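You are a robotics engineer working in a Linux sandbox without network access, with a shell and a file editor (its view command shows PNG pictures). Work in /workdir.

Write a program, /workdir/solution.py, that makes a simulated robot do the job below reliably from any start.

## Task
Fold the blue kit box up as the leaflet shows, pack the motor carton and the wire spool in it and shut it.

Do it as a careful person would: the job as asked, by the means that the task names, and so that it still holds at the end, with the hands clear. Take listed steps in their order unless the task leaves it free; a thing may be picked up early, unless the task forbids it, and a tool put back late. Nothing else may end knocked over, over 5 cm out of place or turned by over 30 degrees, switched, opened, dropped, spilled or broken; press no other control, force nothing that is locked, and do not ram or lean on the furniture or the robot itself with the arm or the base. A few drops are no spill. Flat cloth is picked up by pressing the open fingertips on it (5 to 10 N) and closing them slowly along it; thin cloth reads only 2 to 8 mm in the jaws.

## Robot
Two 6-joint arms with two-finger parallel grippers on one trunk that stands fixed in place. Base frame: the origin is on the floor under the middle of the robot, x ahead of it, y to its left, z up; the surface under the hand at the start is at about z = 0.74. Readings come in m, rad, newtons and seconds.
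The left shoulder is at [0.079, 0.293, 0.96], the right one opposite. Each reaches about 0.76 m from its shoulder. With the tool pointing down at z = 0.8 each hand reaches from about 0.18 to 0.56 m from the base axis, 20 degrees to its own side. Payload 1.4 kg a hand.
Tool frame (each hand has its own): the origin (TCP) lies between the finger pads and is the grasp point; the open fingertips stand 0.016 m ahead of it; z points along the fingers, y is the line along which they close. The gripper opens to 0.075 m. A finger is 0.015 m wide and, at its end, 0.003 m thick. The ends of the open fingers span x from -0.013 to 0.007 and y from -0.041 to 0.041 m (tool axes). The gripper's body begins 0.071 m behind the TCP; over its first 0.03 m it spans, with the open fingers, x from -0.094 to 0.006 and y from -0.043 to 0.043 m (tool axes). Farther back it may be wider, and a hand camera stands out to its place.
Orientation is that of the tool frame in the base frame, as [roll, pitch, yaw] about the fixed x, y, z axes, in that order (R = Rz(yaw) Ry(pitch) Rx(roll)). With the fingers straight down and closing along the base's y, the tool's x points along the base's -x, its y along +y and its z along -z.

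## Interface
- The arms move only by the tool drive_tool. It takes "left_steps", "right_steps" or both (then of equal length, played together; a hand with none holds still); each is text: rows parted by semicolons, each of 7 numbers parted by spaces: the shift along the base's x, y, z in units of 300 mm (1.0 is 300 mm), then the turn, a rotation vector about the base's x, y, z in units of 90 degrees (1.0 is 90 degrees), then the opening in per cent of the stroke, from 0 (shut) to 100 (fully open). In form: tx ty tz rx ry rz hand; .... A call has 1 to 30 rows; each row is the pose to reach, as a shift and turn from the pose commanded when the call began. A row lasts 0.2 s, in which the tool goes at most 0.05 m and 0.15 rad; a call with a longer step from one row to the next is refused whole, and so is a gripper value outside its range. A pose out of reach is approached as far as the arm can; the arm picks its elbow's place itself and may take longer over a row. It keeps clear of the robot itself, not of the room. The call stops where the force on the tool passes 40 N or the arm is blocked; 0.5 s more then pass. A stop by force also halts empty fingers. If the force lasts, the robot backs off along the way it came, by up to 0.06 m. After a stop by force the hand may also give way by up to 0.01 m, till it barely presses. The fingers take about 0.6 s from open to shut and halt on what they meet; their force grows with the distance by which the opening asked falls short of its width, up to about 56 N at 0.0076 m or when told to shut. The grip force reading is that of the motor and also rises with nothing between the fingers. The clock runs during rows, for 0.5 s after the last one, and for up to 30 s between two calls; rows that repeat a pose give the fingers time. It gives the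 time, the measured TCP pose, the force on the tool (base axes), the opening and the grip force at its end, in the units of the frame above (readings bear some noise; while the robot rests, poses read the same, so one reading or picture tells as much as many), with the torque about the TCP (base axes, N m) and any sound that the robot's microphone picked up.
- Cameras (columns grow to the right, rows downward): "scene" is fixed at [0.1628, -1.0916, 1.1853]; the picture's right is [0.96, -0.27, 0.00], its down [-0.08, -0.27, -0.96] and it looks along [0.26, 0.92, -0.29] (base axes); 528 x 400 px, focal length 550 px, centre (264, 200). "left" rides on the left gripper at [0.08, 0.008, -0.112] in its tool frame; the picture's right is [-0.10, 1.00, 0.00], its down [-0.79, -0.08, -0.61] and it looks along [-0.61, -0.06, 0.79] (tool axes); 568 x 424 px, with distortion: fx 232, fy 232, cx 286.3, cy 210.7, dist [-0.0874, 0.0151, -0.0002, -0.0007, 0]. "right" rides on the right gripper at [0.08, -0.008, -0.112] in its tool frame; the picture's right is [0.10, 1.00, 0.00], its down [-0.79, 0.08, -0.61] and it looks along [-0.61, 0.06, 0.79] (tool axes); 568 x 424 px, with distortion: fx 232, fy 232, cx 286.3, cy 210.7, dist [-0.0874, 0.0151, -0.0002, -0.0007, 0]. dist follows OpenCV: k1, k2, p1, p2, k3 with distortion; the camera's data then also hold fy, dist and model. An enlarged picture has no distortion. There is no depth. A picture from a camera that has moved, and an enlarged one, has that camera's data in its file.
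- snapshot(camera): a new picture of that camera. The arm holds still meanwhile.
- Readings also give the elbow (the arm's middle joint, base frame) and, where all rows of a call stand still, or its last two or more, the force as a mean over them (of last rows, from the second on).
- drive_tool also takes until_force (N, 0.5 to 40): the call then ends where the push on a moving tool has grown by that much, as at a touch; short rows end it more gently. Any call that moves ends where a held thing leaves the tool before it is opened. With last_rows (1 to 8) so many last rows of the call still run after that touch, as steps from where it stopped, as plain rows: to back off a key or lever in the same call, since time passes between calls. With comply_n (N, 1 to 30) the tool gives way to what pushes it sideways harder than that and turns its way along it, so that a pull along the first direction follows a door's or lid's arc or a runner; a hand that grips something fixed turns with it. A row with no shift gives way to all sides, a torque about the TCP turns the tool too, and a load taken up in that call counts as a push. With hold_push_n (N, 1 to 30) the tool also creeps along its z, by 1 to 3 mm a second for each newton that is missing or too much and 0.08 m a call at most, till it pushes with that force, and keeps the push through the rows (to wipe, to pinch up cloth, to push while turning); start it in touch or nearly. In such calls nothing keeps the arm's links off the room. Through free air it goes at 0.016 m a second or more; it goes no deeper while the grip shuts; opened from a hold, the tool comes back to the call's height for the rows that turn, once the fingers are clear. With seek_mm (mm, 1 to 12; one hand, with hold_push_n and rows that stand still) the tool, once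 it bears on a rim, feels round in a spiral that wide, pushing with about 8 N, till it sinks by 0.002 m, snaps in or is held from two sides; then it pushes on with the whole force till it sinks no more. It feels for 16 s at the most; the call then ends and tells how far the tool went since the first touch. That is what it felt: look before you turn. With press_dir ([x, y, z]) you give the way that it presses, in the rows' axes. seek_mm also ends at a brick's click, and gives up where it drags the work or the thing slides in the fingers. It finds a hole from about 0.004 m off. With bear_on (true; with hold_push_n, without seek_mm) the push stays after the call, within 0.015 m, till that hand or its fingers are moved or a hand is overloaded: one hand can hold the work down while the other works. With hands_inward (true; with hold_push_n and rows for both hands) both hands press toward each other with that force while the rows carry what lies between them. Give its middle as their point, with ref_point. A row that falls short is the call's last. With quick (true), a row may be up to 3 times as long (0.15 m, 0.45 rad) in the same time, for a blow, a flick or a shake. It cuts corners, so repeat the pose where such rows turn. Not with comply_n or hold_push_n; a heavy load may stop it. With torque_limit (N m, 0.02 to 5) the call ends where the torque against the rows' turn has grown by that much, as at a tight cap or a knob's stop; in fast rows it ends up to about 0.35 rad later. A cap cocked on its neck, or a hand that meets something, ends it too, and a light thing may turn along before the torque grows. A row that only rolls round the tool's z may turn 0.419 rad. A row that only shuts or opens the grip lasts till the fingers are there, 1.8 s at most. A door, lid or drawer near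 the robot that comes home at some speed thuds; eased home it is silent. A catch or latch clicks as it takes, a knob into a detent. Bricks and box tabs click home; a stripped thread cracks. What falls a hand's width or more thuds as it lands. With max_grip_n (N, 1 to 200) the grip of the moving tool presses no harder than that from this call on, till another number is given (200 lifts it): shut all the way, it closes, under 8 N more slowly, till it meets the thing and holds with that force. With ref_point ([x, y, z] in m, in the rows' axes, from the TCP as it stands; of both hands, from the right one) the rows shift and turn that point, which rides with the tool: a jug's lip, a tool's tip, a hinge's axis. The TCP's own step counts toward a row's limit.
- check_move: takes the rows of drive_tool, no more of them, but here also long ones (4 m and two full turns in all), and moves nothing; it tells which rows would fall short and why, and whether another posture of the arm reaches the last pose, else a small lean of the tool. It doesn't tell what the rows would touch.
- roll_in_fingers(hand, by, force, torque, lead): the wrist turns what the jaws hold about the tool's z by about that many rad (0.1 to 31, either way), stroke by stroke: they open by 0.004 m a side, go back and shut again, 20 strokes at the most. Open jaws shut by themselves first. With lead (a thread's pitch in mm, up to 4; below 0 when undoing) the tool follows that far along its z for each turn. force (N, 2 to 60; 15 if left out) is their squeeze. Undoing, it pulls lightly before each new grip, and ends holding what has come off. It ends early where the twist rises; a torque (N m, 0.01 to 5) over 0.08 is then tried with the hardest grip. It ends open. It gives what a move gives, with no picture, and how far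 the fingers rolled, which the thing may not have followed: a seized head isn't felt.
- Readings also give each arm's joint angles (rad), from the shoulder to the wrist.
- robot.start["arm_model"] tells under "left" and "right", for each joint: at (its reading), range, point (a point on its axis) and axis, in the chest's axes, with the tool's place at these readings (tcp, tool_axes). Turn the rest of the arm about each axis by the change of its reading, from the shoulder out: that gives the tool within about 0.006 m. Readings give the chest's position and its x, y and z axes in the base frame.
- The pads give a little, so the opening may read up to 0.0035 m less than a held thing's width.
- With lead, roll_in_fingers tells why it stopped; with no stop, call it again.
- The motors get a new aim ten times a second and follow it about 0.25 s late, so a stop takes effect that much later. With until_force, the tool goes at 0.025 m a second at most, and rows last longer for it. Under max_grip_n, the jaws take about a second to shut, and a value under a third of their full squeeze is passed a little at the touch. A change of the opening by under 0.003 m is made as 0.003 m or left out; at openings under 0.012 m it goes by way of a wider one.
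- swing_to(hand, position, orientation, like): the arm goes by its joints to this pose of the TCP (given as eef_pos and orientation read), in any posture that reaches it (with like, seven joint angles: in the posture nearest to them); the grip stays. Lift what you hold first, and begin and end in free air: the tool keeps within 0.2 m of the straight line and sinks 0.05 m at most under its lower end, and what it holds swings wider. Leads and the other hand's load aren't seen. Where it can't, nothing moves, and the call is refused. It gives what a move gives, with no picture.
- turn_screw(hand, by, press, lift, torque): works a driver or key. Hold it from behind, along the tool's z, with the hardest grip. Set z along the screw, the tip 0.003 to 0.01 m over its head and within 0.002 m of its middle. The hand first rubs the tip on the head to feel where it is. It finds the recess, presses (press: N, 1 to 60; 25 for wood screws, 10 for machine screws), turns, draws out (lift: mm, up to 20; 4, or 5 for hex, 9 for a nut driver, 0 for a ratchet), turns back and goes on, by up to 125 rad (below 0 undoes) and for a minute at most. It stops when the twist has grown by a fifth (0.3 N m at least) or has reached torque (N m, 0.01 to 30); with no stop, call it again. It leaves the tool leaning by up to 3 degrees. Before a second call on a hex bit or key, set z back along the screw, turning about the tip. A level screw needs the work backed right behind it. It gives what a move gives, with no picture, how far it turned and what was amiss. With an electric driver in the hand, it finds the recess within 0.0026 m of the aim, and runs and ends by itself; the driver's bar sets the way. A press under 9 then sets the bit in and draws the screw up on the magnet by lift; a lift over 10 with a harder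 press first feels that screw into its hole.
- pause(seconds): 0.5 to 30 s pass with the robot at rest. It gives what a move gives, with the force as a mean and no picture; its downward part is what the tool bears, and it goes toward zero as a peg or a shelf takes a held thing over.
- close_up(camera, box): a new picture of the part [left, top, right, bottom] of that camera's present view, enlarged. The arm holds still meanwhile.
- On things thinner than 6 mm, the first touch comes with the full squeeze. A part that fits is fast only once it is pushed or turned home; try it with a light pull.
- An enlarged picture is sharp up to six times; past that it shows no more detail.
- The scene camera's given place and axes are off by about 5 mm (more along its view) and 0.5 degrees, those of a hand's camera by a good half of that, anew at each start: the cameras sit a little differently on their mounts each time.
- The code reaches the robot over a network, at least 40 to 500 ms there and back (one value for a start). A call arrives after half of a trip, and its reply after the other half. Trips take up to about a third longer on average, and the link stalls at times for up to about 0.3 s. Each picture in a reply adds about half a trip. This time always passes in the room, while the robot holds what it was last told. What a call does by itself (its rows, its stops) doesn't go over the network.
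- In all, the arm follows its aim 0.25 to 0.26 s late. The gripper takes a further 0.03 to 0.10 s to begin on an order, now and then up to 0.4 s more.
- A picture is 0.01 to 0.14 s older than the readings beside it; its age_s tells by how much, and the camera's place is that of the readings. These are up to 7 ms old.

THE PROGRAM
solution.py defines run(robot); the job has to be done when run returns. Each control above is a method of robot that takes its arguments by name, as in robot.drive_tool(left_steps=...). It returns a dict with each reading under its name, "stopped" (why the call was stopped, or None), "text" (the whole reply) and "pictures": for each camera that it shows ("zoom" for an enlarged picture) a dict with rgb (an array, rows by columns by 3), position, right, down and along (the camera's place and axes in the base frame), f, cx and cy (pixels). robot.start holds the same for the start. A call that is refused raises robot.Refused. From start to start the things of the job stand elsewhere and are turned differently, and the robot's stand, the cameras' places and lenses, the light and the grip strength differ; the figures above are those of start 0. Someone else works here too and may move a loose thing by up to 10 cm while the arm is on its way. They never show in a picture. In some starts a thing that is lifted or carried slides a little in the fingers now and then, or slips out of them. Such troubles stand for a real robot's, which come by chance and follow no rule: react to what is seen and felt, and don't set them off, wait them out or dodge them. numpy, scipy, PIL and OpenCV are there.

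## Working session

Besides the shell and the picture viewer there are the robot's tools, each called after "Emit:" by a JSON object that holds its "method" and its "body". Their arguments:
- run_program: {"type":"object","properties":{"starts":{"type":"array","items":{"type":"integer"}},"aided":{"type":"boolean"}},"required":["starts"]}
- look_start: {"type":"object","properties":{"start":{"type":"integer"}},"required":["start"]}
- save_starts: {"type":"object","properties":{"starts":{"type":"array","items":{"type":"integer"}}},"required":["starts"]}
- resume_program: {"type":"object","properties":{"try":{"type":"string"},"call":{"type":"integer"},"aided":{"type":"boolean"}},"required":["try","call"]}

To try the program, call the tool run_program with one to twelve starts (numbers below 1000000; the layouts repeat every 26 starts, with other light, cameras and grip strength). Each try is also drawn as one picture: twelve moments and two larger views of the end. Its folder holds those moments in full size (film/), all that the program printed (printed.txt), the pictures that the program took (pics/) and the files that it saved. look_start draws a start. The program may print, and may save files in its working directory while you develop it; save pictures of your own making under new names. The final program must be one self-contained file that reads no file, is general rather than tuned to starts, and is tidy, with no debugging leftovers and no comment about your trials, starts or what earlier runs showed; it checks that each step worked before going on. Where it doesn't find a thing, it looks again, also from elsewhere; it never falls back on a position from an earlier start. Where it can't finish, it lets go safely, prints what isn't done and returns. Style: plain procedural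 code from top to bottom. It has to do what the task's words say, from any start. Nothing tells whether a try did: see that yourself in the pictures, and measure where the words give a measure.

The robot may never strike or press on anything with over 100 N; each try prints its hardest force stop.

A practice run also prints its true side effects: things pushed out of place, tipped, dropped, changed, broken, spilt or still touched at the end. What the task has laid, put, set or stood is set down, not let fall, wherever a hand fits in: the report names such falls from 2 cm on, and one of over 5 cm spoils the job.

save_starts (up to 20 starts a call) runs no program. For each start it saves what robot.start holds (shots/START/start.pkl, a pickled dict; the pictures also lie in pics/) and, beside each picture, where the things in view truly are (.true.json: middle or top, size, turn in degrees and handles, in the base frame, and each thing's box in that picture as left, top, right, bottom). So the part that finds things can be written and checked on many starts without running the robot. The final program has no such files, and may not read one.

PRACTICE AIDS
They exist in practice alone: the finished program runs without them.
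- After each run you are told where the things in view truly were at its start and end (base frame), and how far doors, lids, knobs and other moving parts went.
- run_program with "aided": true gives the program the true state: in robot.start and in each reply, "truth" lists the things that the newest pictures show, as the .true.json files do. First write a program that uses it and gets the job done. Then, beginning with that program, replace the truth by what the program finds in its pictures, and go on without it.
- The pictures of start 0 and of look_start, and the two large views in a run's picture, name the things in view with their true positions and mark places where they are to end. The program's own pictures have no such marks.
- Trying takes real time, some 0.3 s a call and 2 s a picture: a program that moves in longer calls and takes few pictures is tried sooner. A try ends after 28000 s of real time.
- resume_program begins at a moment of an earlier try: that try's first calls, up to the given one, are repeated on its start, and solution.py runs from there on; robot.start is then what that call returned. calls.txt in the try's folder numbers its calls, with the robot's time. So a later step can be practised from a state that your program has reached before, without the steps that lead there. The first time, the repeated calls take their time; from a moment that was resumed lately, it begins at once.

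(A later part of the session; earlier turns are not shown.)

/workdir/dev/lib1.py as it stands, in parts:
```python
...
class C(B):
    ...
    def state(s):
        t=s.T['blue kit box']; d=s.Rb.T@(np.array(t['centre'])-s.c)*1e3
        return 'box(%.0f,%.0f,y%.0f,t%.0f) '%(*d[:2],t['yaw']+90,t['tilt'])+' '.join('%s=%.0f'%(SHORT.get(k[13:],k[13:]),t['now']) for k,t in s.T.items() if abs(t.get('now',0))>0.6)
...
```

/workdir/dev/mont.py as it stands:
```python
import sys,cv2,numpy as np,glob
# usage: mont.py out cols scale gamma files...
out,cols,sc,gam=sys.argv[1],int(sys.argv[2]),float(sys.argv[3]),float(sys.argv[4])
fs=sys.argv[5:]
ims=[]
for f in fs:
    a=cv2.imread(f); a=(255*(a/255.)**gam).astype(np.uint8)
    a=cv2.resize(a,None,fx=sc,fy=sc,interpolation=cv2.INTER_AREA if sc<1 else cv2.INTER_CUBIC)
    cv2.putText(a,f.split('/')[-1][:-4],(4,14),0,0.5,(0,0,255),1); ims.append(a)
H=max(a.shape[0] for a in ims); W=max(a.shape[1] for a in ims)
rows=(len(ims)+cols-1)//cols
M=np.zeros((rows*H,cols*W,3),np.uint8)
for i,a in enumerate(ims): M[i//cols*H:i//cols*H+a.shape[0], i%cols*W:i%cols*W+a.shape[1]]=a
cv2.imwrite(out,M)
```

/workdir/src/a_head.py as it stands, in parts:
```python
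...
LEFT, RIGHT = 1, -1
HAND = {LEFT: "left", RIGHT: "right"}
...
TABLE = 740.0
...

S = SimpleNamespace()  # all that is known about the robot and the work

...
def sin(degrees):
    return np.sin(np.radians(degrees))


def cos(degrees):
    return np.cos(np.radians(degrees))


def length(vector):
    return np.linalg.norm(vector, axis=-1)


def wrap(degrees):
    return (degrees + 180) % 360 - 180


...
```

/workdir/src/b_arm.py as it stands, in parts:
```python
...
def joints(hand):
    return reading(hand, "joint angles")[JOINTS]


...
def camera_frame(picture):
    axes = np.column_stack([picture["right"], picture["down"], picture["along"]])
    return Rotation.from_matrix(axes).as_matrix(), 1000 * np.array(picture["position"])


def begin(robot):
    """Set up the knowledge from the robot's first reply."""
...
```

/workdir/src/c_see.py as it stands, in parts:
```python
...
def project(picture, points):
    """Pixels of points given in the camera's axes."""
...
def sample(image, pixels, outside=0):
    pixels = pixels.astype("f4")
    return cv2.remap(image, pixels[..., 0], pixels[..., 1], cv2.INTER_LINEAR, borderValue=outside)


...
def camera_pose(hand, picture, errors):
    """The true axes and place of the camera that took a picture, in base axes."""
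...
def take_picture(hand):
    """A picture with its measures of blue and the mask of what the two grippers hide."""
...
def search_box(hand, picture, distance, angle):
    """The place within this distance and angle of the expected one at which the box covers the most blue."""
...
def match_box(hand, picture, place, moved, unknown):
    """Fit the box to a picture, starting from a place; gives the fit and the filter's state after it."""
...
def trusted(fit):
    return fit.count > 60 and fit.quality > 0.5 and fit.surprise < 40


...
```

View /workdir/start0/pics/000_scene.png

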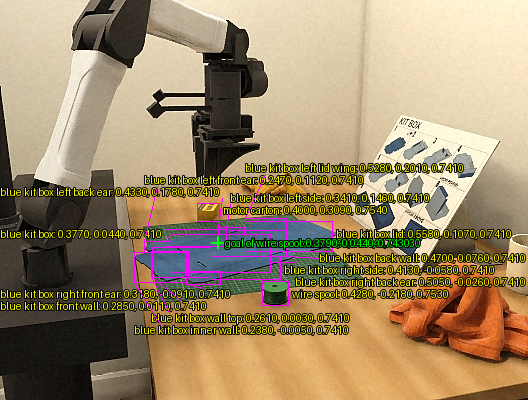

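```bash
cd /workdir; cat > dev/load.py <<'E'
import glob,types,sys,pickle,numpy as np
np.set_printoptions(precision=2,suppress=True,linewidth=200)
def load():
    src="\n\n".join(open(f).read() for f in sorted(glob.glob('/workdir/src/[a-y]_*.py')))
    open('/tmp/built.py','w').write(src)
    m=types.ModuleType('built'); exec(compile(src,'/tmp/built.py','exec'),m.__dict__); return m
class Fake:
    def __init__(s,start): s.start=start; s.pic=None
    def snapshot(s,camera): return {'pictures':{camera:s.pic}}
E
cat > dev/t1.py <<'E'
from load import *
m=load(); S=m.S
D=pickle.load(open('/workdir/runs/058_start14/cal.pkl','rb'))
st=D['start']; print([k for k in st]); print({k:(v if k!='rgb' else v.shape) for k,v in st['pictures']['left'].items()})
print(st['arm_model']['left'])
print(st['left_joint angles'],st['left_eef_pos'])
d=D['data'][0]; print(d.keys(), d['read'], d['small'][0][2], d['q0'])
E
cd dev; python t1.py
```

```text
['stopped', 'text', 'time', 'left_eef_pos', 'left_orientation', 'left_force', 'left_wrist_torque', 'left_finger_gap', 'left_grasp_force', 'left_joint angles', 'left_elbow', 'right_eef_pos', 'right_orientation', 'right_force', 'right_wrist_torque', 'right_finger_gap', 'right_grasp_force', 'right_joint angles', 'right_elbow', 'chest position', 'chest axes', 'truth', 'pictures', 'arm_model']
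{'position': array([0.26, 0.2 , 1.06]), 'right': array([0.1 , 1.  , 0.01]), 'down': array([ 0.79, -0.08,  0.61]), 'along': array([ 0.61, -0.06, -0.79]), 'f': 232.0, 'cx': 286.3, 'cy': 210.7, 'fy': 232.0, 'dist': array([-0.09,  0.02, -0.  , -0.  ,  0.  ]), 'model': 'radial', 'age_s': 0.041, 'rgb': (424, 568, 3)}
{'at': [0.3091, 0.27629, 0.0, 1.61792, 1.24896, 1.57586, 0.3084], 'range': [[-2.58309, 3.01942], [-1.53589, 2.05949], [0.0, 0.0], [0.03491, 3.05433], [-1.53589, 1.53589], [0.03491, 3.10669], [-2.05949, 2.05949]], 'point': [[0.06, 0.3, -0.0409], [0.079, 0.2939, 0.0], [0.079, 0.2939, 0.0], [0.1477, 0.272, 0.254], [0.3871, 0.1955, 0.233], [0.4246, 0.1835, 0.1589], [0.387, 0.1957, 0.1237]], 'axis': [[0.0, 0.0, -1.0], [0.3043, 0.9526, 0.0], [0.0, 0.0, 0.0], [0.3043, 0.9526, 0.0], [0.3043, 0.9526, 0.0], [0.9526, -0.3043, -0.0017], [0.0, -0.0054, 1.0]], 'slides': [False, False, False, False, False, False, False], 'tcp': [0.343, 0.1965, -0.0073], 'tool_axes': [[-1.0, 0.0008, 0.0], [0.0008, 1.0, 0.0054], [0.0, 0.0054, -1.0]]}
[0.309, 0.276, 0.0, 1.618, 1.25, 1.576, 0.309] [0.3431, 0.1962, 0.9529]
dict_keys(['h', 'cmd', 'ok', 'q0', 'pic', 'read', 'small']) {'left_eef_pos': array([ 0.32, -0.07,  0.91]), 'left_orientation': array([-3.02,  0.1 ,  2.37]), 'left_joint angles': array([0.9 , 0.83, 0.  , 0.93, 1.27, 1.47, 0.13]), 'left_finger_gap': 0.0375} {'left_eef_pos': [0.3232, -0.0691, 0.9098], 'left_orientation': [-3.021, 0.096, 2.376], 'left_force': [-4.8, 5.9, -1.6], 'left_wrist_torque': [0.03, -0.05, -0.04], 'left_finger_gap': 0.0371, 'left_grasp_force': 0.2, 'left_joint angles': [0.901, 0.85, 0.0, 0.892, 1.29, 1.464, 0.133], 'left_elbow': [0.196, 0.1291, 1.134], "left joints allow a turn about the tool's z of": [2.269, -1.92]} [0.31 0.28 1.62 1.25 1.58 0.31]
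```

```bash
cd /workdir; cat dev/cal3.py; cat runs/057_start14/printed.txt | head -30; cat shots/0/pics/000_scene.true.json | head -c 2500
```

```text
import sys
for f in ('lib0','kin','vis'): exec(open(f'/workdir/dev/{f}.py').read())
acc={}
for run in sys.argv[1:]:
  st,out=pickle.load(open(run+'/fit.pkl','rb')); D=pickle.load(open(run+'/cal.pkl','rb'))['data']
  T={t['name']:t for t in st['truth']}; c=np.array(T['blue kit box']['centre']); c[2]=0.7415
  for d,dd in zip(out,D):
    cam=dd['pic']; Rc=cam_axes(cam); Rc2=d['R2']@d['R'].T@Rc; pc2=d['p2']+d['R2']@d['R'].T@(cam['position']-d['p'])
    i=d['info']; R=Rc2.T@d['Rb']; t=Rc2.T@(c-pc2)
    for loc,idx,res,n,px in zip(i['loc'],i['idx'],i['res'],i['nrm'],i['px']):
        p=PANELS[NAMES[idx]]; e=np.abs(p['normal']@loc[:2]-p['off']); j=e.argmin(); nn=p['normal'][j]
        key=(NAMES[idx],j,tuple(np.round(nn,2)),round(p['off'][j]*1e3,1))
        if e[j]>1e-4:
            s=SLOTS[0]; q=np.array([loc[0],abs(loc[1])]); e=np.abs(np.r_[q-s.min(0),q-s.max(0)]); j=e.argmin(); nn=np.array([(1,0),(0,np.sign(loc[1])),(-1,0),(0,-np.sign(loc[1]))][j]); key=('slot',j)
        g=(project(cam,(loc+np.r_[nn,0]*1e-3)@R.T+t)-project(cam,loc@R.T+t))@n
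        if g>0.6 and abs(res)<3: acc.setdefault(key,[]).append(res/g)
for k in sorted(acc,key=str):
    if len(acc[k])>15: print(k[0],k[1],*[np.array(x) for x in k[2:]],len(acc[k]),'%.2f'%np.median(acc[k]),end=' | ')
{"time_s": 0.0, "things": [{"name": "blue kit box", "centre": [0.377, 0.044, 0.741], "size": [0.173, 0.153, 0.003], "yaw": -71.0, "tilt": 0, "foot_top_z": [0.74, 0.743], "box": [171, 234, 270, 272]}, {"name": "motor carton", "centre": [0.4, 0.309, 0.754], "size": [0.07, 0.045, 0.028], "yaw": -112.0, "tilt": 0, "foot_top_z": [0.74, 0.768], "box": [197, 203, 219, 221]}, {"name": "blue kit box inside", "top": [0.379, 0.044, 0.743], "size": [0.146, 0.116], "yaw": -71.0}, {"name": "wire spool", "centre": [0.428, -0.218, 0.753], "size": [0.048, 0.048, 0.026], "yaw": -105.0, "tilt": 0, "foot_top_z": [0.74, 0.766], "box": [262, 281, 288, 305]}, {"name": "blue kit box right front ear", "centre": [0.318, -0.091, 0.741], "handles": [[0.297, -0.094, 0.741]], "moves": "turns", "axis": [-0.33, 0.94, 0.0], "pivot": [0.344, -0.083, 0.741], "now": -0.0, "shut_open": [90.0, 0.0], "box": [186, 271, 220, 284]}, {"name": "blue kit box left side", "centre": [0.341, 0.146, 0.741], "moves": "turns", "axis": [0.94, 0.33, 0.0], "pivot": [0.349, 0.125, 0.741], "now": 0.0, "shut_open": [90.0, 0.0], "box": [165, 229, 226, 246]}, {"name": "blue kit box left back ear", "centre": [0.433, 0.178, 0.741], "handles": [[0.453, 0.176, 0.741]], "moves": "turns", "axis": [0.33, -0.94, 0.0], "pivot": [0.41, 0.171, 0.741], "now": 0.0, "shut_open": [90.0, 0.0], "box": [218, 227, 244, 234]}, {"name": "blue kit box right side", "centre": [0.413, -0.058, 0.741], "moves": "turns", "axis": [-0.94, -0.33, 0.0], "pivot": [0.406, -0.038, 0.741], "now": 0.0, "shut_open": [90.0, 0.0], "box": [211, 256, 280, 279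]}, {"name": "blue kit box front wall", "centre": [0.285, 0.011, 0.741], "moves": "turns", "axis": [-0.33, 0.94, 0.0], "pivot": [0.305, 0.018, 0.741], "now": -0.0, "shut_open": [90.0, 0.0], "box": [152, 247, 209, 277]}, {"name": "blue kit box wall top", "centre": [0.261, 0.003, 0.741], "moves": "turns", "axis": [-0.33, 0.94, 0.0], "pivot": [0.264, 0.004, 0.741], "now": -0.0, "shut_open": [90.0, 0.0], "box": [151, 251, 188, 277]}, {"name": "blue kit box inner wall", "centre": [0.238, -0.005, 0.741], "handles": [[0.226, -0.01, 0.741]], "moves": "turns", "axis": [-0.33, 0.94, 0.0], "pivot": [0.258, 0.002, 0.741], "now": 0.0, "shut_open": [90.0, 0.0], "box": [134, 252, 186, 282]}, {"name": "blue kit box left front ear", "centre": [0.247, 0.112, 0.741], "handles": [[0.23, 0.097, 0.741]], "moves": "turns", "axis": [-0.33, 0.94, 0.0], "pivot": [0.272, 0.122, 0.741], "now": -0.0, "shut_open": [90.0, 0.0], "box
```

```bash
cd /workdir/dev; cat > t2.py <<'E'
from load import *
import time
m=load(); S=m.S
for n in (14,3,7,20):
    D=pickle.load(open(f'/workdir/runs/058_start{n}/cal.pkl','rb'))
    st=D['start']; R=Fake(st); m.begin(R)
    t=[t for t in st['truth'] if t['name']=='blue kit box'][0]; tr=np.r_[np.array(t['centre'][:2])*1e3,t['yaw']+90]
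    print('START',n,tr)
    first=True
    order=[i+18*k for i in range(18) for k in (0,1)]
    for i in order:
        d=D['data'][i]; h=1 if d['h']=='left' else -1; o=m.HAND[-h]
        S.reply={**st,**d['read']}; S.reply[o+'_eef_pos']=[0.33,-h*0.4,0.906]
        S.arm[h].play=np.clip(-(m.joints(h)[0]-d['q0'][0]),-m.BACKLASH,m.BACKLASH)
        R.pic=d['pic']; t0=time.time()
        pic=m.take_picture(h)
        if first: place=m.search_box(h,pic,130,60); print('search',place,round(time.time()-t0,1)); first=False; mv=25
        else: place=S.state[-3:]; mv=0.01
        f=m.match_box(h,pic,place,mv,())
        if f.count:
            ok=m.trusted(f)
            if ok: S.state,S.covariance,S.angles=f.state,f.covariance,f.angles
            if n==14 or not ok or i in (17,35): print(i,d['h'],f.count,'%.2f'%f.quality,'%.1f'%f.surprise,ok,S.state[-3:]-tr,np.sqrt(np.diag(S.covariance))[-3:],'ang %.1f'%max(map(abs,S.angles.values())),round(time.time()-t0,2))
        else: print(i,'none')
E
python t2.py
```

```text
START 14 [386. -10.  -9.]
search [366.    6.  -10.4] 0.1
0 left 368 0.91 2.9 True [5.08 5.82 0.2 ] [8.89 6.14 2.59] ang 0.9 0.25
18 right 332 0.86 2.0 True [-1.38  2.98  1.61] [6.05 4.4  1.65] ang 0.8 0.19
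1 left 364 0.87 3.0 True [-0.47  2.09 -0.78] [5.89 4.27 0.76] ang 1.2 0.15
19 right 309 0.86 1.7 True [ 0.61  1.84 -0.57] [5.53 4.07 0.63] ang 0.9 0.14
2 left 245 0.76 1.3 True [-0.28  1.46 -0.33] [5.33 3.99 0.57] ang 1.0 0.15
20 right 352 0.94 1.0 True [-0.49  1.88 -0.39] [5.3  3.97 0.56] ang 1.0 0.16
3 left 256 0.81 3.3 True [ 0.77  0.52 -0.34] [5.23 3.88 0.55] ang 1.1 0.19
21 right 344 0.88 1.0 True [-0.18  0.16 -0.44] [5.06 3.7  0.52] ang 1.0 0.15
4 left 351 0.88 3.1 True [-0.65  0.64 -0.33] [5.03 3.62 0.51] ang 1.0 0.14
22 right 294 0.85 1.4 True [-0.79  0.81 -0.28] [5.01 3.59 0.51] ang 0.6 0.13
5 left 329 0.91 0.9 True [-0.44  1.02 -0.29] [4.98 3.56 0.51] ang 1.0 0.13
23 right 184 0.83 1.6 True [-0.35  1.48 -0.29] [4.98 3.54 0.51] ang 1.1 0.14
6 left 319 0.96 1.0 True [-0.22  1.11 -0.34] [4.96 3.51 0.5 ] ang 1.1 0.13
24 right 236 0.74 4.4 True [ 0.29  1.45 -0.29] [4.95 3.5  0.49] ang 1.1 0.15
7 left 259 0.94 1.2 True [ 0.27  1.67 -0.27] [4.94 3.49 0.49] ang 1.1 0.17
25 right 256 0.95 4.0 True [ 0.47  1.76 -0.15] [4.94 3.49 0.49] ang 1.3 0.13
8 left 217 0.79 0.3 True [ 0.4   1.84 -0.14] [4.93 3.49 0.48] ang 1.1 0.12
26 right 358 0.90 3.0 True [ 0.34  1.78 -0.09] [4.92 3.48 0.48] ang 0.9 0.14
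9 left 394 0.86 1.5 True [ 0.1   1.84 -0.06] [4.92 3.43 0.48] ang 1.4 0.15
27 right 231 0.85 1.2 True [ 0.09  1.82 -0.03] [4.91 3.43 0.48] ang 1.1 0.14
10 left 315 0.89 1.5 True [ 0.17  1.77 -0.03] [4.91 3.42 0.47] ang 1.3 0.13
28 right 358 0.92 0.3 True [ 0.19  1.81 -0.03] [4.91 3.42 0.47] ang 1.1 0.13
11 left 263 0.91 0.5 True [ 0.31  1.83 -0.03] [4.91 3.42 0.47] ang 1.2 0.11
29 right 273 0.88 1.7 True [ 0.31  1.77 -0.05] [4.91 3.42 0.47] ang 1.2 0.15
12 left 363 0.86 1.5 True [ 0.22  1.87 -0.04] [4.9  3.4  0.47] ang 1.4 0.17
30 right 257 0.92 1.3 True [ 0.35  1.97 -0.01] [4.9  3.4  0.47] ang 0.7 0.12
13 left 418 0.90 2.7 True [0.48 1.98 0.01] [4.9  3.4  0.47] ang 1.3 0.15
31 right 273 0.83 1.6 True [0.38 1.98 0.01] [4.89 3.39 0.47] ang 1.5 0.13
14 left 289 0.81 2.4 True [ 0.41  1.88 -0.01] [4.89 3.39 0.47] ang 0.6 0.13
32 right 347 0.88 1.0 True [0.51 1.99 0.01] [4.89 3.39 0.47] ang 1.2 0.14
15 left 311 0.87 1.1 True [0.47 1.88 0.  ] [4.89 3.38 0.46] ang 0.7 0.13
33 right 341 0.93 2.7 True [ 0.39  1.99 -0.01] [4.89 3.38 0.46] ang 1.2 0.17
16 left 318 0.83 1.0 True [ 0.42  1.89 -0.04] [4.89 3.38 0.46] ang 1.3 0.15
34 right 285 0.82 0.9 True [ 0.45  1.91 -0.03] [4.89 3.38 0.46] ang 1.1 0.12
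17 left 294 0.86 0.3 True [ 0.49  1.91 -0.03] [4.89 3.38 0.46] ang 0.8 0.14
35 right 232 0.84 2.6 True [ 0.45  1.81 -0.02] [4.89 3.37 0.46] ang 1.0 0.13
START 3 [ 382. -135.    8.]
search [ 386.  -130.     8.8] 0.2
17 left 246 0.79 0.5 True [0.05 3.33 0.56] [5.   3.47 0.49] ang 0.9 0.15
35 right 357 0.90 1.6 True [-0.03  3.3   0.56] [5.   3.47 0.49] ang 1.3 0.16
START 7 [440.  12. -39.]
search [434.   22.  -37.6] 0.1
17 left 329 0.96 0.6 True [-7.14 -3.81 -0.7 ] [4.88 3.74 0.48] ang 1.5 0.14
35 right 236 0.75 2.8 True [-7.05 -3.96 -0.7 ] [4.88 3.74 0.48] ang 1.1 0.13
START 20 [454. -61. -17.]
search [414.  -38.  -15.2] 0.1
17 left 309 0.77 0.5 True [ 2.24 -0.6   0.34] [4.91 3.55 0.42] ang 0.9 0.16
35 right 309 0.90 0.3 True [ 2.22 -0.61  0.34] [4.9  3.55 0.42] ang 0.9 0.15
```

```bash
cd /workdir; python dev/mont.py /tmp/m.png 4 0.62 1 shots/{0,1,2,3,4,5,6,7}/pics/000_left.png shots/{0,1,2,3,4,5,6,7}/pics/000_right.png; python - <<'E'
import json,numpy as np
for n in range(26):
    T={}
    for c in ('scene','left','right'):
        for t in json.load(open(f'/workdir/shots/{n}/pics/000_{c}.true.json'))['things']: T[t['name']]=t
    o=[]
    for k,t in T.items():
        if not k.startswith('blue kit box ') and 'centre' in t: o.append('%s(%d,%d,%s)'%(k.split()[-1],*(np.array(t['centre'][:2])*1e3),t.get('yaw')))
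    print(n,' '.join(o))
E
```

```text
0 box(377,44,-71.0) carton(400,309,-112.0) spool(428,-218,-105.0)
1 box(402,103,-92.0) carton(411,320,168.0) spool(464,-167,-125.0)
2 box(418,-84,-60.0) carton(460,253,131.0) spool(447,-269,-72.0)
3 box(382,-135,-82.0) carton(416,169,-121.0) spool(396,-321,-82.0)
4 box(439,-1,-75.0) carton(482,248,3.0) spool(476,-208,-82.0)
5 box(440,39,-87.0) carton(413,266,155.0) spool(433,-221,-90.0) duster(692,500,None) t-shirt(738,-401,None)
6 box(428,18,-131.0) carton(409,288,-87.0) spool(449,-225,-73.0)
7 box(440,12,-129.0) carton(393,336,-130.0) spool(396,-210,-113.0)
8 box(482,-99,-141.0) carton(490,163,26.0) spool(468,-373,-86.0) duster(692,350,None)
9 box(446,15,-114.0) carton(407,324,102.0) spool(463,-210,-115.0)
10 box(420,-142,-94.0) carton(470,102,-177.0) spool(467,-365,-71.0)
11 box(440,1,-66.0) carton(390,309,150.0) spool(384,-223,-76.0)
12 box(394,87,-88.0) carton(342,335,145.0) spool(338,-214,-71.0) duster(592,500,None)
13 box(426,-116,-117.0) carton(396,232,-7.0) spool(369,-322,-99.0)
14 box(386,-10,-99.0) carton(458,267,42.0) spool(478,-206,-111.0)
15 box(453,41,-35.0) carton(408,286,135.0) spool(408,-208,-125.0)
16 box(391,67,-112.0) carton(379,323,22.0) spool(367,-215,-88.0)
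17 box(487,84,-56.0) carton(502,322,161.0) spool(477,-214,-116.0)
18 box(424,-37,-91.0) carton(402,312,-134.0) spool(358,-221,-91.0)
19 box(454,-94,-104.0) carton(405,159,-85.0) spool(427,-369,-79.0) duster(692,350,None)
20 box(454,-61,-107.0) carton(532,224,119.0) spool(530,-323,-78.0)
21 box(465,-103,-118.0) carton(473,103,7.0) spool(431,-372,-107.0)
22 box(479,-98,-125.0) carton(417,126,-40.0) spool(412,-374,-84.0)
23 box(447,-76,-97.0) carton(525,154,14.0) spool(522,-316,-96.0)
24 box(453,-102,-104.0) carton(441,188,138.0) spool(442,-314,-79.0) duster(692,400,None)
25 box(363,-137,-73.0) carton(423,173,97.0) spool(405,-373,-98.0)
```

View /tmp/m.png

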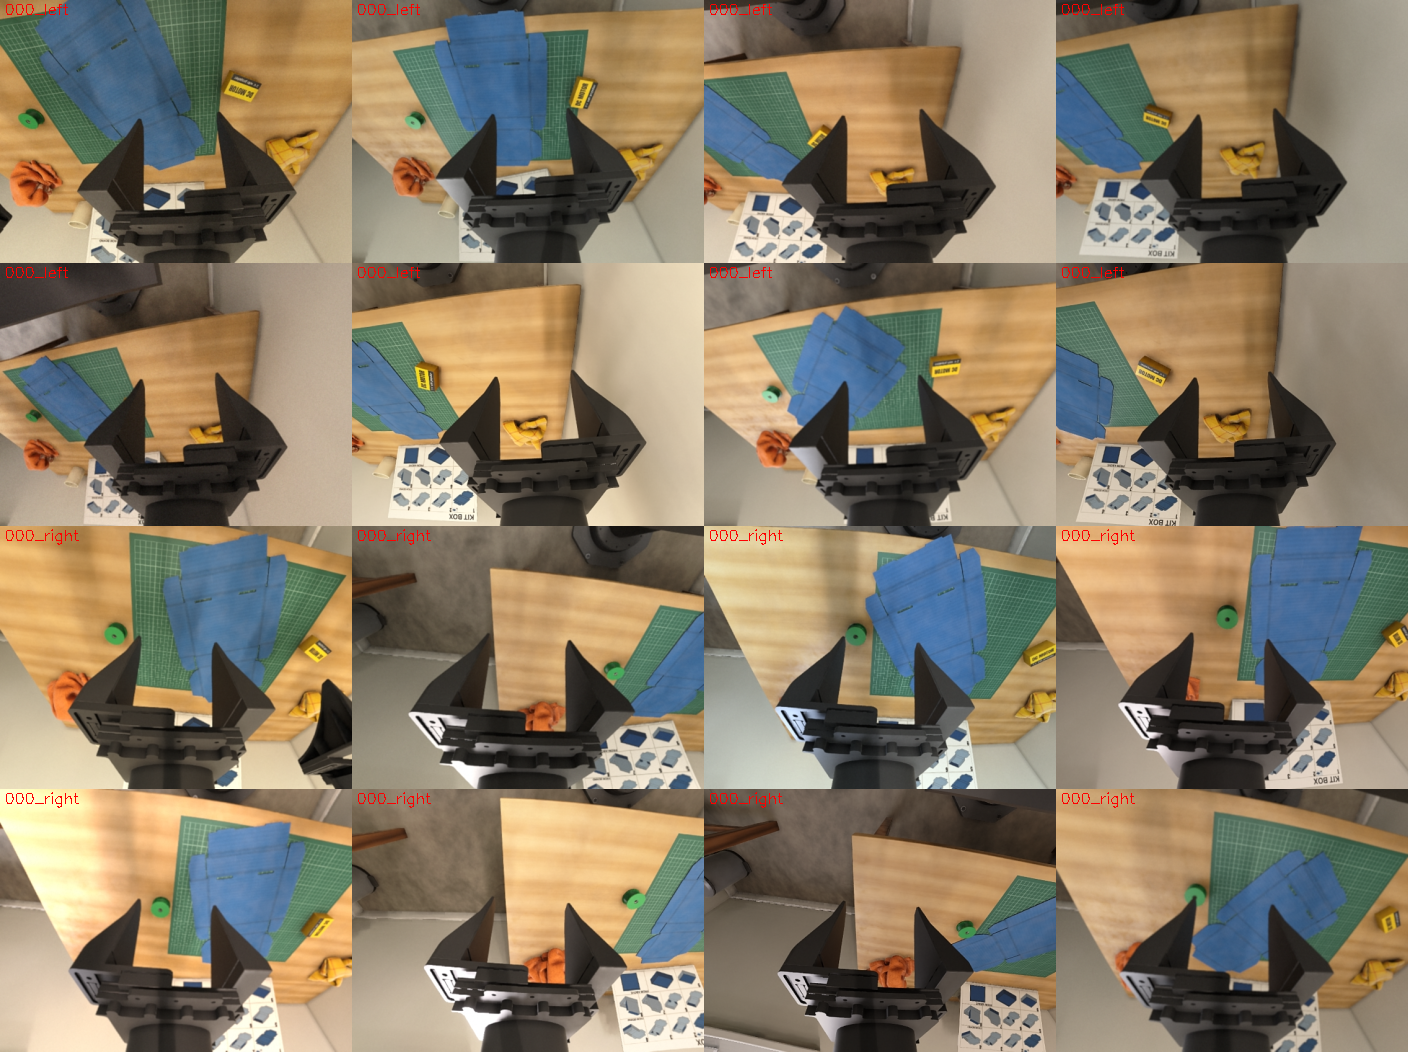

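```bash
cd /workdir/dev; cat > t3.py <<'E'
from load import *
import cv2
m=load(); S=m.S
tiles=[]
xs=np.arange(800,150,-4.); ys=np.arange(620,-620,-4.)
G=np.stack([*np.meshgrid(xs,ys,indexing='ij'),np.full((len(xs),len(ys)),740.)],-1)
for n in range(26):
    st=pickle.load(open(f'/workdir/shots/{n}/start.pkl','rb')); R=Fake(st); m.begin(R)
    out=np.zeros(G.shape,'f4'); best=np.zeros(G.shape[:2])
    p=dict(st['pictures']['scene']); p['dist']=[0]*5; ax,pl=m.camera_frame(p); out=m.sample(p['rgb'].astype('f4'),m.project(p,(G-pl)@ax))*0.6
    for h in (1,-1):
        R.pic=st['pictures'][m.HAND[h]]; p=m.take_picture(h); ax,pl=m.camera_pose(h,p,S.state[m.ERRORS[h]])
        c=(G-pl)@ax; px=m.project(p,c); w=(m.sample(p['hidden'],px,1)==0)*(m.length(c[...,:2])<1.8*c[...,2])/m.length(c)
        im=m.sample(p['rgb'].astype('f4'),px); k=w>best; out[k]=im[k]; best[k]=w[k]
    out=out.astype('u1')[...,::-1].copy()
    for x,y in ((440,400),(440,-360)): cv2.circle(out,(int((620-y)/4),int((800-x)/4)),12,(0,0,255),1)
    cv2.putText(out,str(n),(3,14),0,0.5,(255,255,255),1); tiles.append(out)
tiles+=[tiles[0]*0]*4
cv2.imwrite('/tmp/m.png',np.vstack([np.hstack(tiles[i:i+5]) for i in range(0,30,5)]))
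E
python t3.py
```

```text
(no output)
```

View /tmp/m.png

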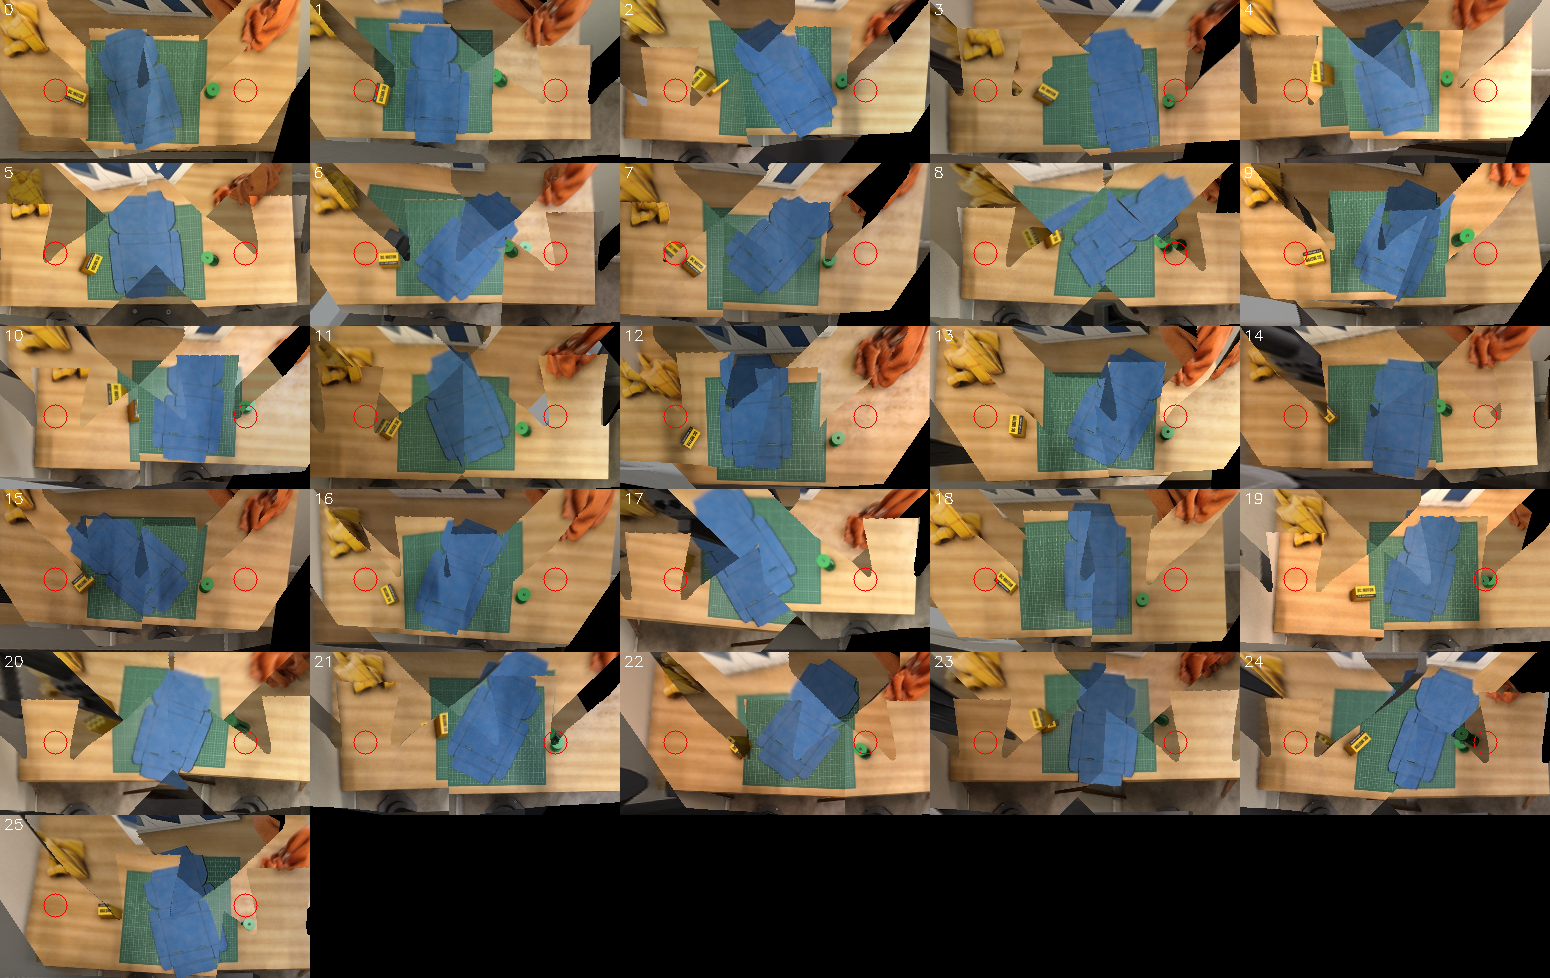

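```bash
cd /workdir/dev; cat > t4.py <<'E'
from load import *
import cv2,json
m=load(); S=m.S
tiles=[]
for n in range(26):
    for name,cam in (('motor carton','left'),('wire spool','right')):
        for c in (cam,'left','right'):
            T={t['name']:t for t in json.load(open(f'/workdir/shots/{n}/pics/000_{c}.true.json'))['things']}
            if name in T:
                st=pickle.load(open(f'/workdir/shots/{n}/start.pkl','rb')); rgb=st['pictures'][c]['rgb']
                b=T[name]['box']; cx,cy=(b[0]+b[2])/2,(b[1]+b[3])/2
                im=cv2.getRectSubPix(rgb,(90,90),(cx,cy)).astype('f4'); s=cv2.GaussianBlur(im,(0,0),0.8)
                r,g,bl=s.transpose(2,0,1)
                f=(g-bl)/(r+15) if name[0]=='m' else (g-np.maximum(r,bl))/(g+15)
                ff=cv2.applyColorMap(np.clip(f*255/(0.8 if name[0]=='m' else 0.6),0,255).astype('u1'),cv2.COLORMAP_TURBO)
                tiles.append(np.vstack([im[...,::-1].astype('u1'),ff])); break
tiles+=[tiles[0]*0]*(-len(tiles)%16)
cv2.imwrite('/tmp/m.png',np.vstack([np.hstack(tiles[i:i+16]) for i in range(0,len(tiles),16)]))
E
python t4.py
```

```text
Traceback (most recent call last):
  File "/workdir/dev/t4.py", line 11, in <module>
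    b=T[name]['box']; cx,cy=(b[0]+b[2])/2,(b[1]+b[3])/2
      ~~~~~~~^^^^^^^
KeyError: 'box'
```

View /tmp/m.png

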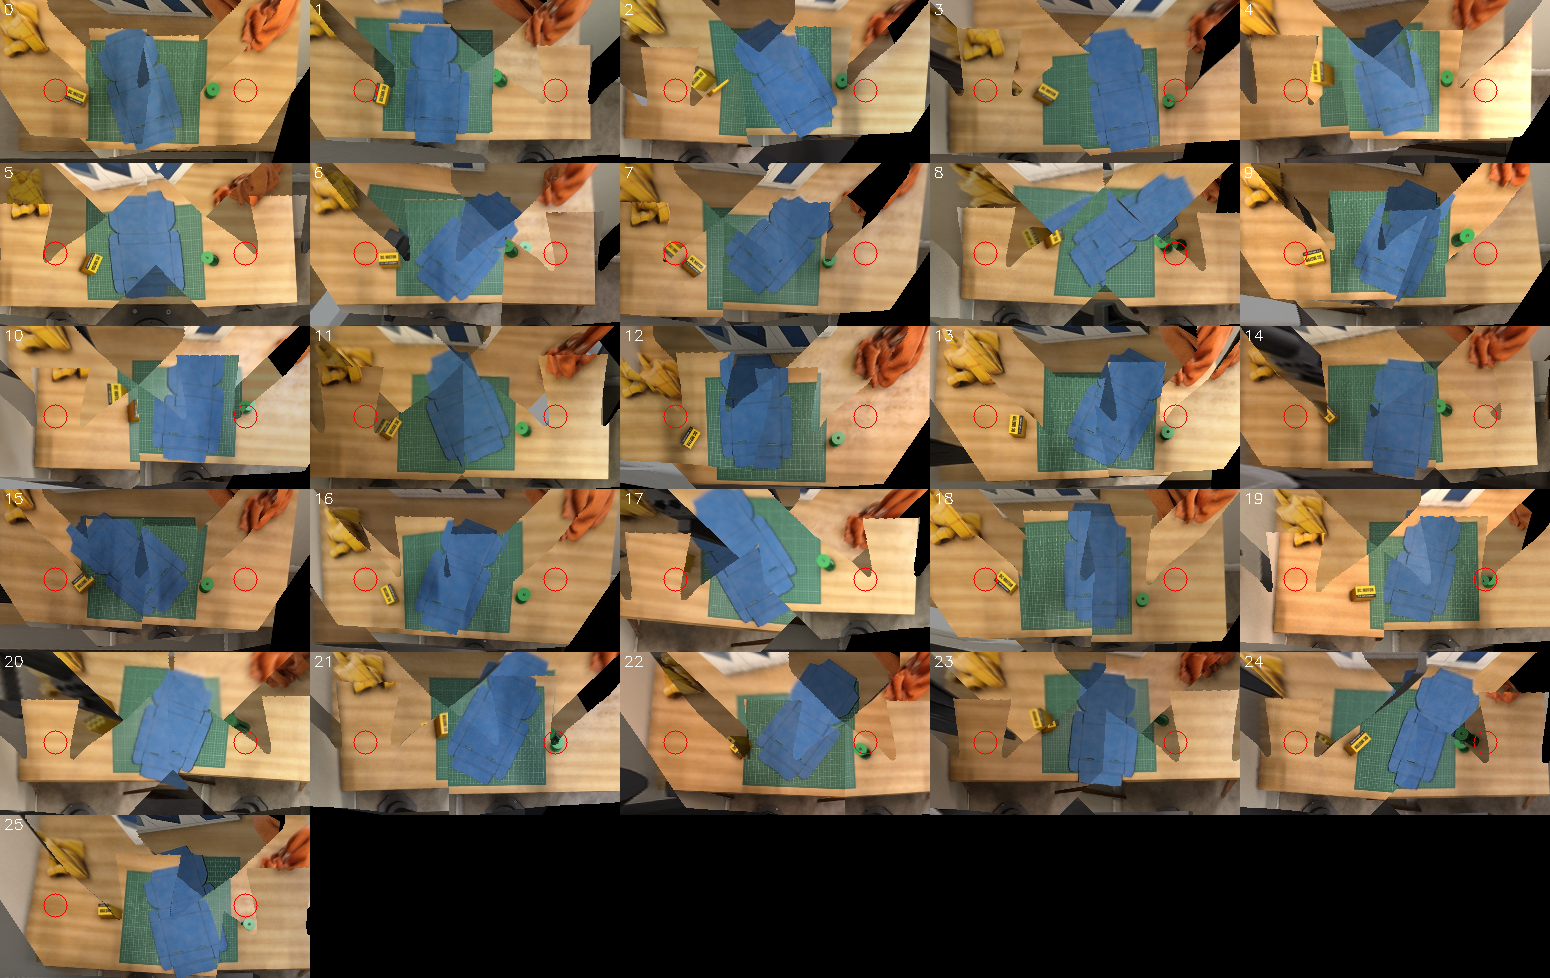

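```bash
cd /workdir/dev; sed -i "s/if name in T:/if name in T and 'box' in T[name]:/" t4.py; python t4.py
```

```text
(no output)
```

View /tmp/m.png

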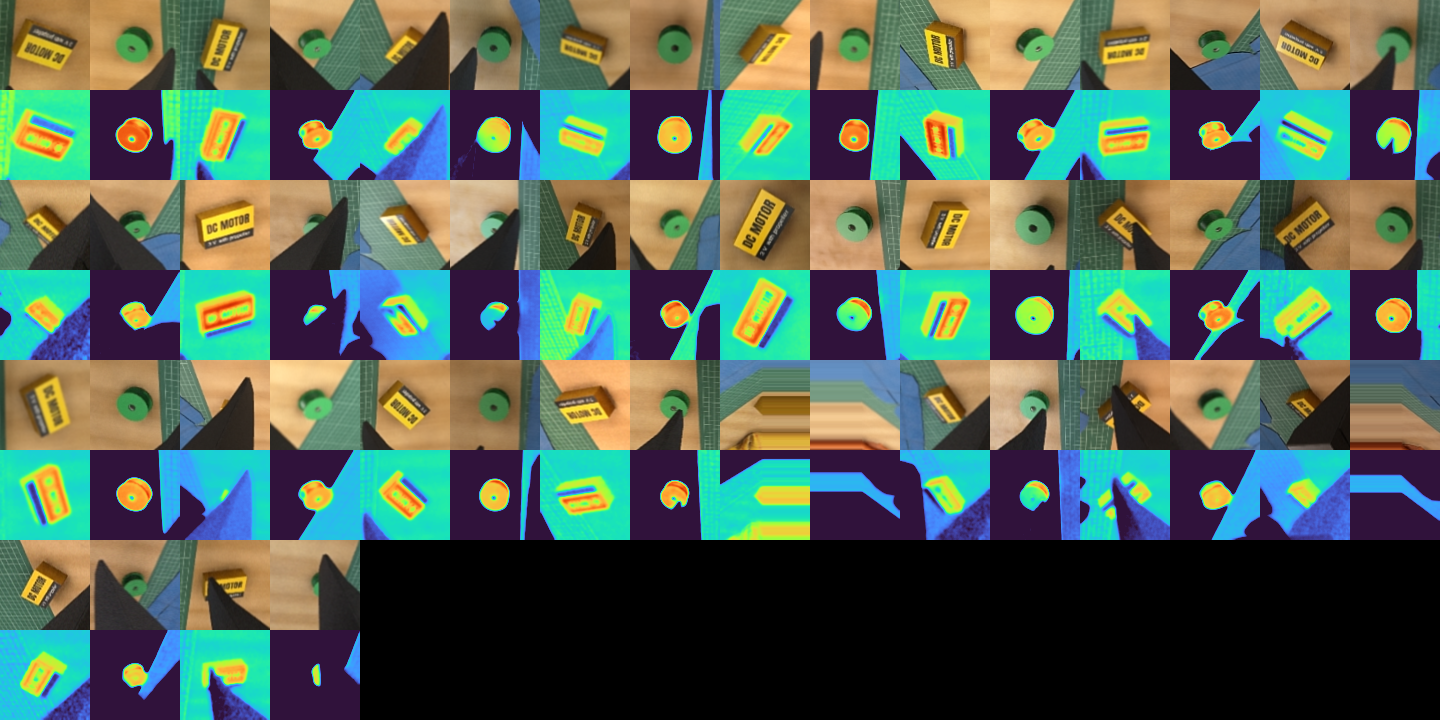

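```bash
cd /workdir; cat >> src/c_see.py <<'E'


def item_pattern(name, heading):
    """An item's colour measure seen from above, at 2 mm a pixel: a green disc, or a yellow label with a dark stripe."""
    x, y = np.mgrid[-48:49:2, -48:49:2]
    if name == "spool":
        return np.clip((25.5 - np.hypot(x, y)) / 3, 0, 1).astype("f4")
    along, across = x * cos(heading) + y * sin(heading), y * cos(heading) - x * sin(heading)
    inside = np.clip((1 - np.maximum(np.abs(along) - 35, np.abs(across) - 22.5)) / 2, 0, 1)
    return (inside * np.clip((across + 9) / 2, -1, 1)).astype("f4")


def find_item(hand, name, near, distance, floor=0):
    """Look for an item within a distance of a point; gives its x, y and heading in base axes, or None."""
    picture, item = take_picture(hand), ITEMS[name]
    red, green, blue = cv2.GaussianBlur(picture["rgb"].astype("f4"), (0, 0), 0.7).transpose(2, 0, 1)
    if name == "spool":
        colour = np.clip((green - np.maximum(red, blue)) / (green + 15), 0, 0.4) ** 1.5
    else:
        colour = (green - blue) / (red + 15)
    span = np.arange(-distance - 48, distance + 49, 2)
    grid = np.stack(np.meshgrid(near[0] + span, near[1] + span, TABLE + floor + item.seen_at, indexing="ij"), -1)
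    axes, eye = camera_pose(hand, picture, S.state[ERRORS[hand]])
    points = (grid[:, :, 0] - eye) @ axes
    pixels = project(picture, points)
    unseen = (sample(picture["hidden"], pixels, 1) > 0) | (length(points[..., :2]) > 1.8 * points[..., 2])
    plan = sample(colour, pixels)
    plain = unseen | (sample(picture["share"], pixels) > 0.2)
    plan[plain] = np.median(plan[~plain]) if (~plain).any() else 0
    in_view = cv2.boxFilter(unseen.astype("f4"), -1, (25, 25))[24:-24, 24:-24] < 0.15
    matches = []
    for heading in range(0, 1 if name == "spool" else 360, 4):
        pattern = item_pattern(name, heading)
        contrast = cv2.matchTemplate(plan, pattern, cv2.TM_CCOEFF) / (pattern.var() * pattern.size)
        score = cv2.matchTemplate(plan, pattern, cv2.TM_CCOEFF_NORMED) * in_view * (contrast > item.contrast)
        i, j = np.unravel_index(score.argmax(), score.shape)
        matches.append((score[i, j], *grid[i + 24, j + 24, 0, :2], heading, contrast[i, j]))
    S.match = max(matches)
    return np.array(max(matches)[1:4]) if max(matches)[0] > item.likeness else None
E
python - <<'E'
import re
s=open('/workdir/src/a_head.py').read()
s=s.replace('''S = SimpleNamespace()''','''ITEMS = {
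    "carton": SimpleNamespace(hand=LEFT, width=45, seen_at=28, contrast=0.1, likeness=0.6, aside=(450, 400)),
    "spool": SimpleNamespace(hand=RIGHT, width=48, seen_at=13, contrast=0.05, likeness=0.7, aside=(450, -370)),
}

S = SimpleNamespace()''')
open('/workdir/src/a_head.py','w').write(s)
E
cd dev; cat > t5.py <<'E'
from load import *
import cv2,json,time
m=load(); S=m.S
def tr(T,name): 
    t=T['motor carton' if name=='carton' else 'wire spool']; return np.r_[np.array(t['centre'][:2])*1e3,t['yaw']]
for n in range(26):
    st=pickle.load(open(f'/workdir/shots/{n}/start.pkl','rb')); R=Fake(st); m.begin(R)
    T={t['name']:t for c in ('scene','left','right') for t in json.load(open(f'/workdir/shots/{n}/pics/000_{c}.true.json'))['things']}
    o=[]
    for name in ('carton','spool'):
        for h in (1,-1):
            R.pic=st['pictures'][m.HAND[h]]; t0=time.time()
            m.find_item(h,name,(450,260*m.ITEMS[name].hand),260); e=np.array(S.match[1:4])-tr(T,name); e[2]=m.wrap(e[2])
            o.append(('%.2f c%.2f '%(S.match[0],S.match[4])+(('(%3d %3d %4d)'%tuple(e) if name=='carton' else '(%3d %3d)'%tuple(e[:2])) if m.length(e[:2])<60 else 'WRONG')).ljust(26))
    print('%2d'%n,*o,round(time.time()-t0,2))
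E
python t5.py
```

```text
 0 0.83 c0.21 (  4  -1    0)  0.80 c0.21 ( 16  13   -4)  0.72 c0.21 ( 12 -42)       0.83 c0.23 (  6  -4)       0.05
 1 0.78 c0.20 (  3  10    0)  0.55 c0.10 WRONG           0.79 c0.16 (-20  27)       0.66 c0.18 ( 24  37)       0.05
 2 0.00 c-0.00 WRONG          0.61 c0.10 WRONG           0.52 c0.05 WRONG           0.87 c0.19 ( 19   7)       0.04
 3 0.77 c0.18 ( -4   1    1)  0.76 c0.18 WRONG           0.00 c-0.00 WRONG          0.92 c0.23 ( -4 -13)       0.05
 4 0.52 c0.11 WRONG           0.71 c0.17 ( 12  20    1)  0.81 c0.20 WRONG           0.82 c0.21 (  6   2)       0.04
 5 0.81 c0.23 (-25   8    1)  0.71 c0.13 WRONG           0.44 c0.05 WRONG           0.75 c0.19 (-19  -3)       0.05
 6 0.79 c0.20 ( -7   6   -1)  0.00 c-0.00 WRONG          0.78 c0.12 ( -9  23)       0.75 c0.21 (  7  47)       0.05
 7 0.63 c0.13 (-11   6    2)  0.73 c0.19 ( 31  22   -2)  0.00 c0.00 WRONG           0.55 c0.10 ( -6   0)       0.04
 8 0.63 c0.14 (-32 -11  -86)  0.00 c0.00 WRONG           0.51 c0.05 WRONG           0.65 c0.17 (-12  47)       0.05
 9 0.79 c0.22 (  9  -8    2)  0.76 c0.17 WRONG           0.70 c0.21 WRONG           0.00 c-0.00 WRONG          0.05
10 0.70 c0.12 WRONG           0.63 c0.19 ( 36  34    1)  0.00 c-0.00 WRONG          0.51 c0.05 (-11  -9)       0.04
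11 0.79 c0.15 (-10   1   -2)  0.56 c0.14 WRONG           0.52 c0.05 WRONG           0.81 c0.21 (  0 -13)       0.04
12 0.89 c0.22 (  8   3    3)  0.73 c0.14 (  0 -45    3)  0.00 c-0.00 WRONG          0.81 c0.14 (  0 -22)       0.05
13 0.76 c0.20 ( -8  26    3)  0.69 c0.15 ( 22  16 -177)  0.76 c0.14 (  1  40)       0.87 c0.17 ( -1   0)       0.05
14 0.66 c0.11 (-28 -13    2)  0.00 c0.00 WRONG           0.77 c0.21 (  0 -12)       0.72 c0.20 ( -6  16)       0.03
15 0.67 c0.14 ( 12  -2   -7)  0.64 c0.13 ( 42  34   -3)  0.80 c0.22 (-22 -12)       0.86 c0.23 (  4   8)       0.03
16 0.86 c0.20 ( -7 -27    2)  0.74 c0.18 ( 27 -11   -2)  0.71 c0.20 ( 23 -45)       0.83 c0.23 (  3 -11)       0.03
17 0.58 c0.10 WRONG           0.49 c0.12 WRONG           0.00 c0.00 WRONG           0.74 c0.19 ( 25   8)       0.03
18 0.82 c0.22 ( 10  -2    2)  0.77 c0.20 (-18 -20   -2)  0.73 c0.21 ( 36 -35)       0.93 c0.23 ( -4  -5)       0.03
19 0.79 c0.19 (-31 -13   -3)  0.72 c0.17 (-11  -9    1)  0.75 c0.06 WRONG           0.53 c0.11 (-13 -17)       0.03
20 0.00 c-0.00 WRONG          0.00 c0.00 WRONG           0.00 c-0.00 WRONG          0.00 c-0.00 WRONG          0.04
21 0.72 c0.13 WRONG           0.68 c0.17 (-13  13    1)  0.00 c-0.00 WRONG          0.66 c0.10 (-17   8)       0.03
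22 -0.00 c-0.02 WRONG         0.00 c-0.00 WRONG          0.81 c0.22 (-24   0)       0.85 c0.21 (-10  22)       0.03
23 0.76 c0.14 WRONG           0.62 c0.12 (-27   2 -174)  0.00 c-0.00 WRONG          0.00 c0.00 WRONG           0.03
24 0.78 c0.20 (-15 -20   -6)  0.55 c0.10 WRONG           0.00 c0.00 WRONG           0.63 c0.13 (-30  46)       0.04
25 0.68 c0.13 (-23  17  -37)  0.70 c0.11 WRONG           0.78 c0.12 WRONG           0.00 c0.00 WRONG           0.04
```

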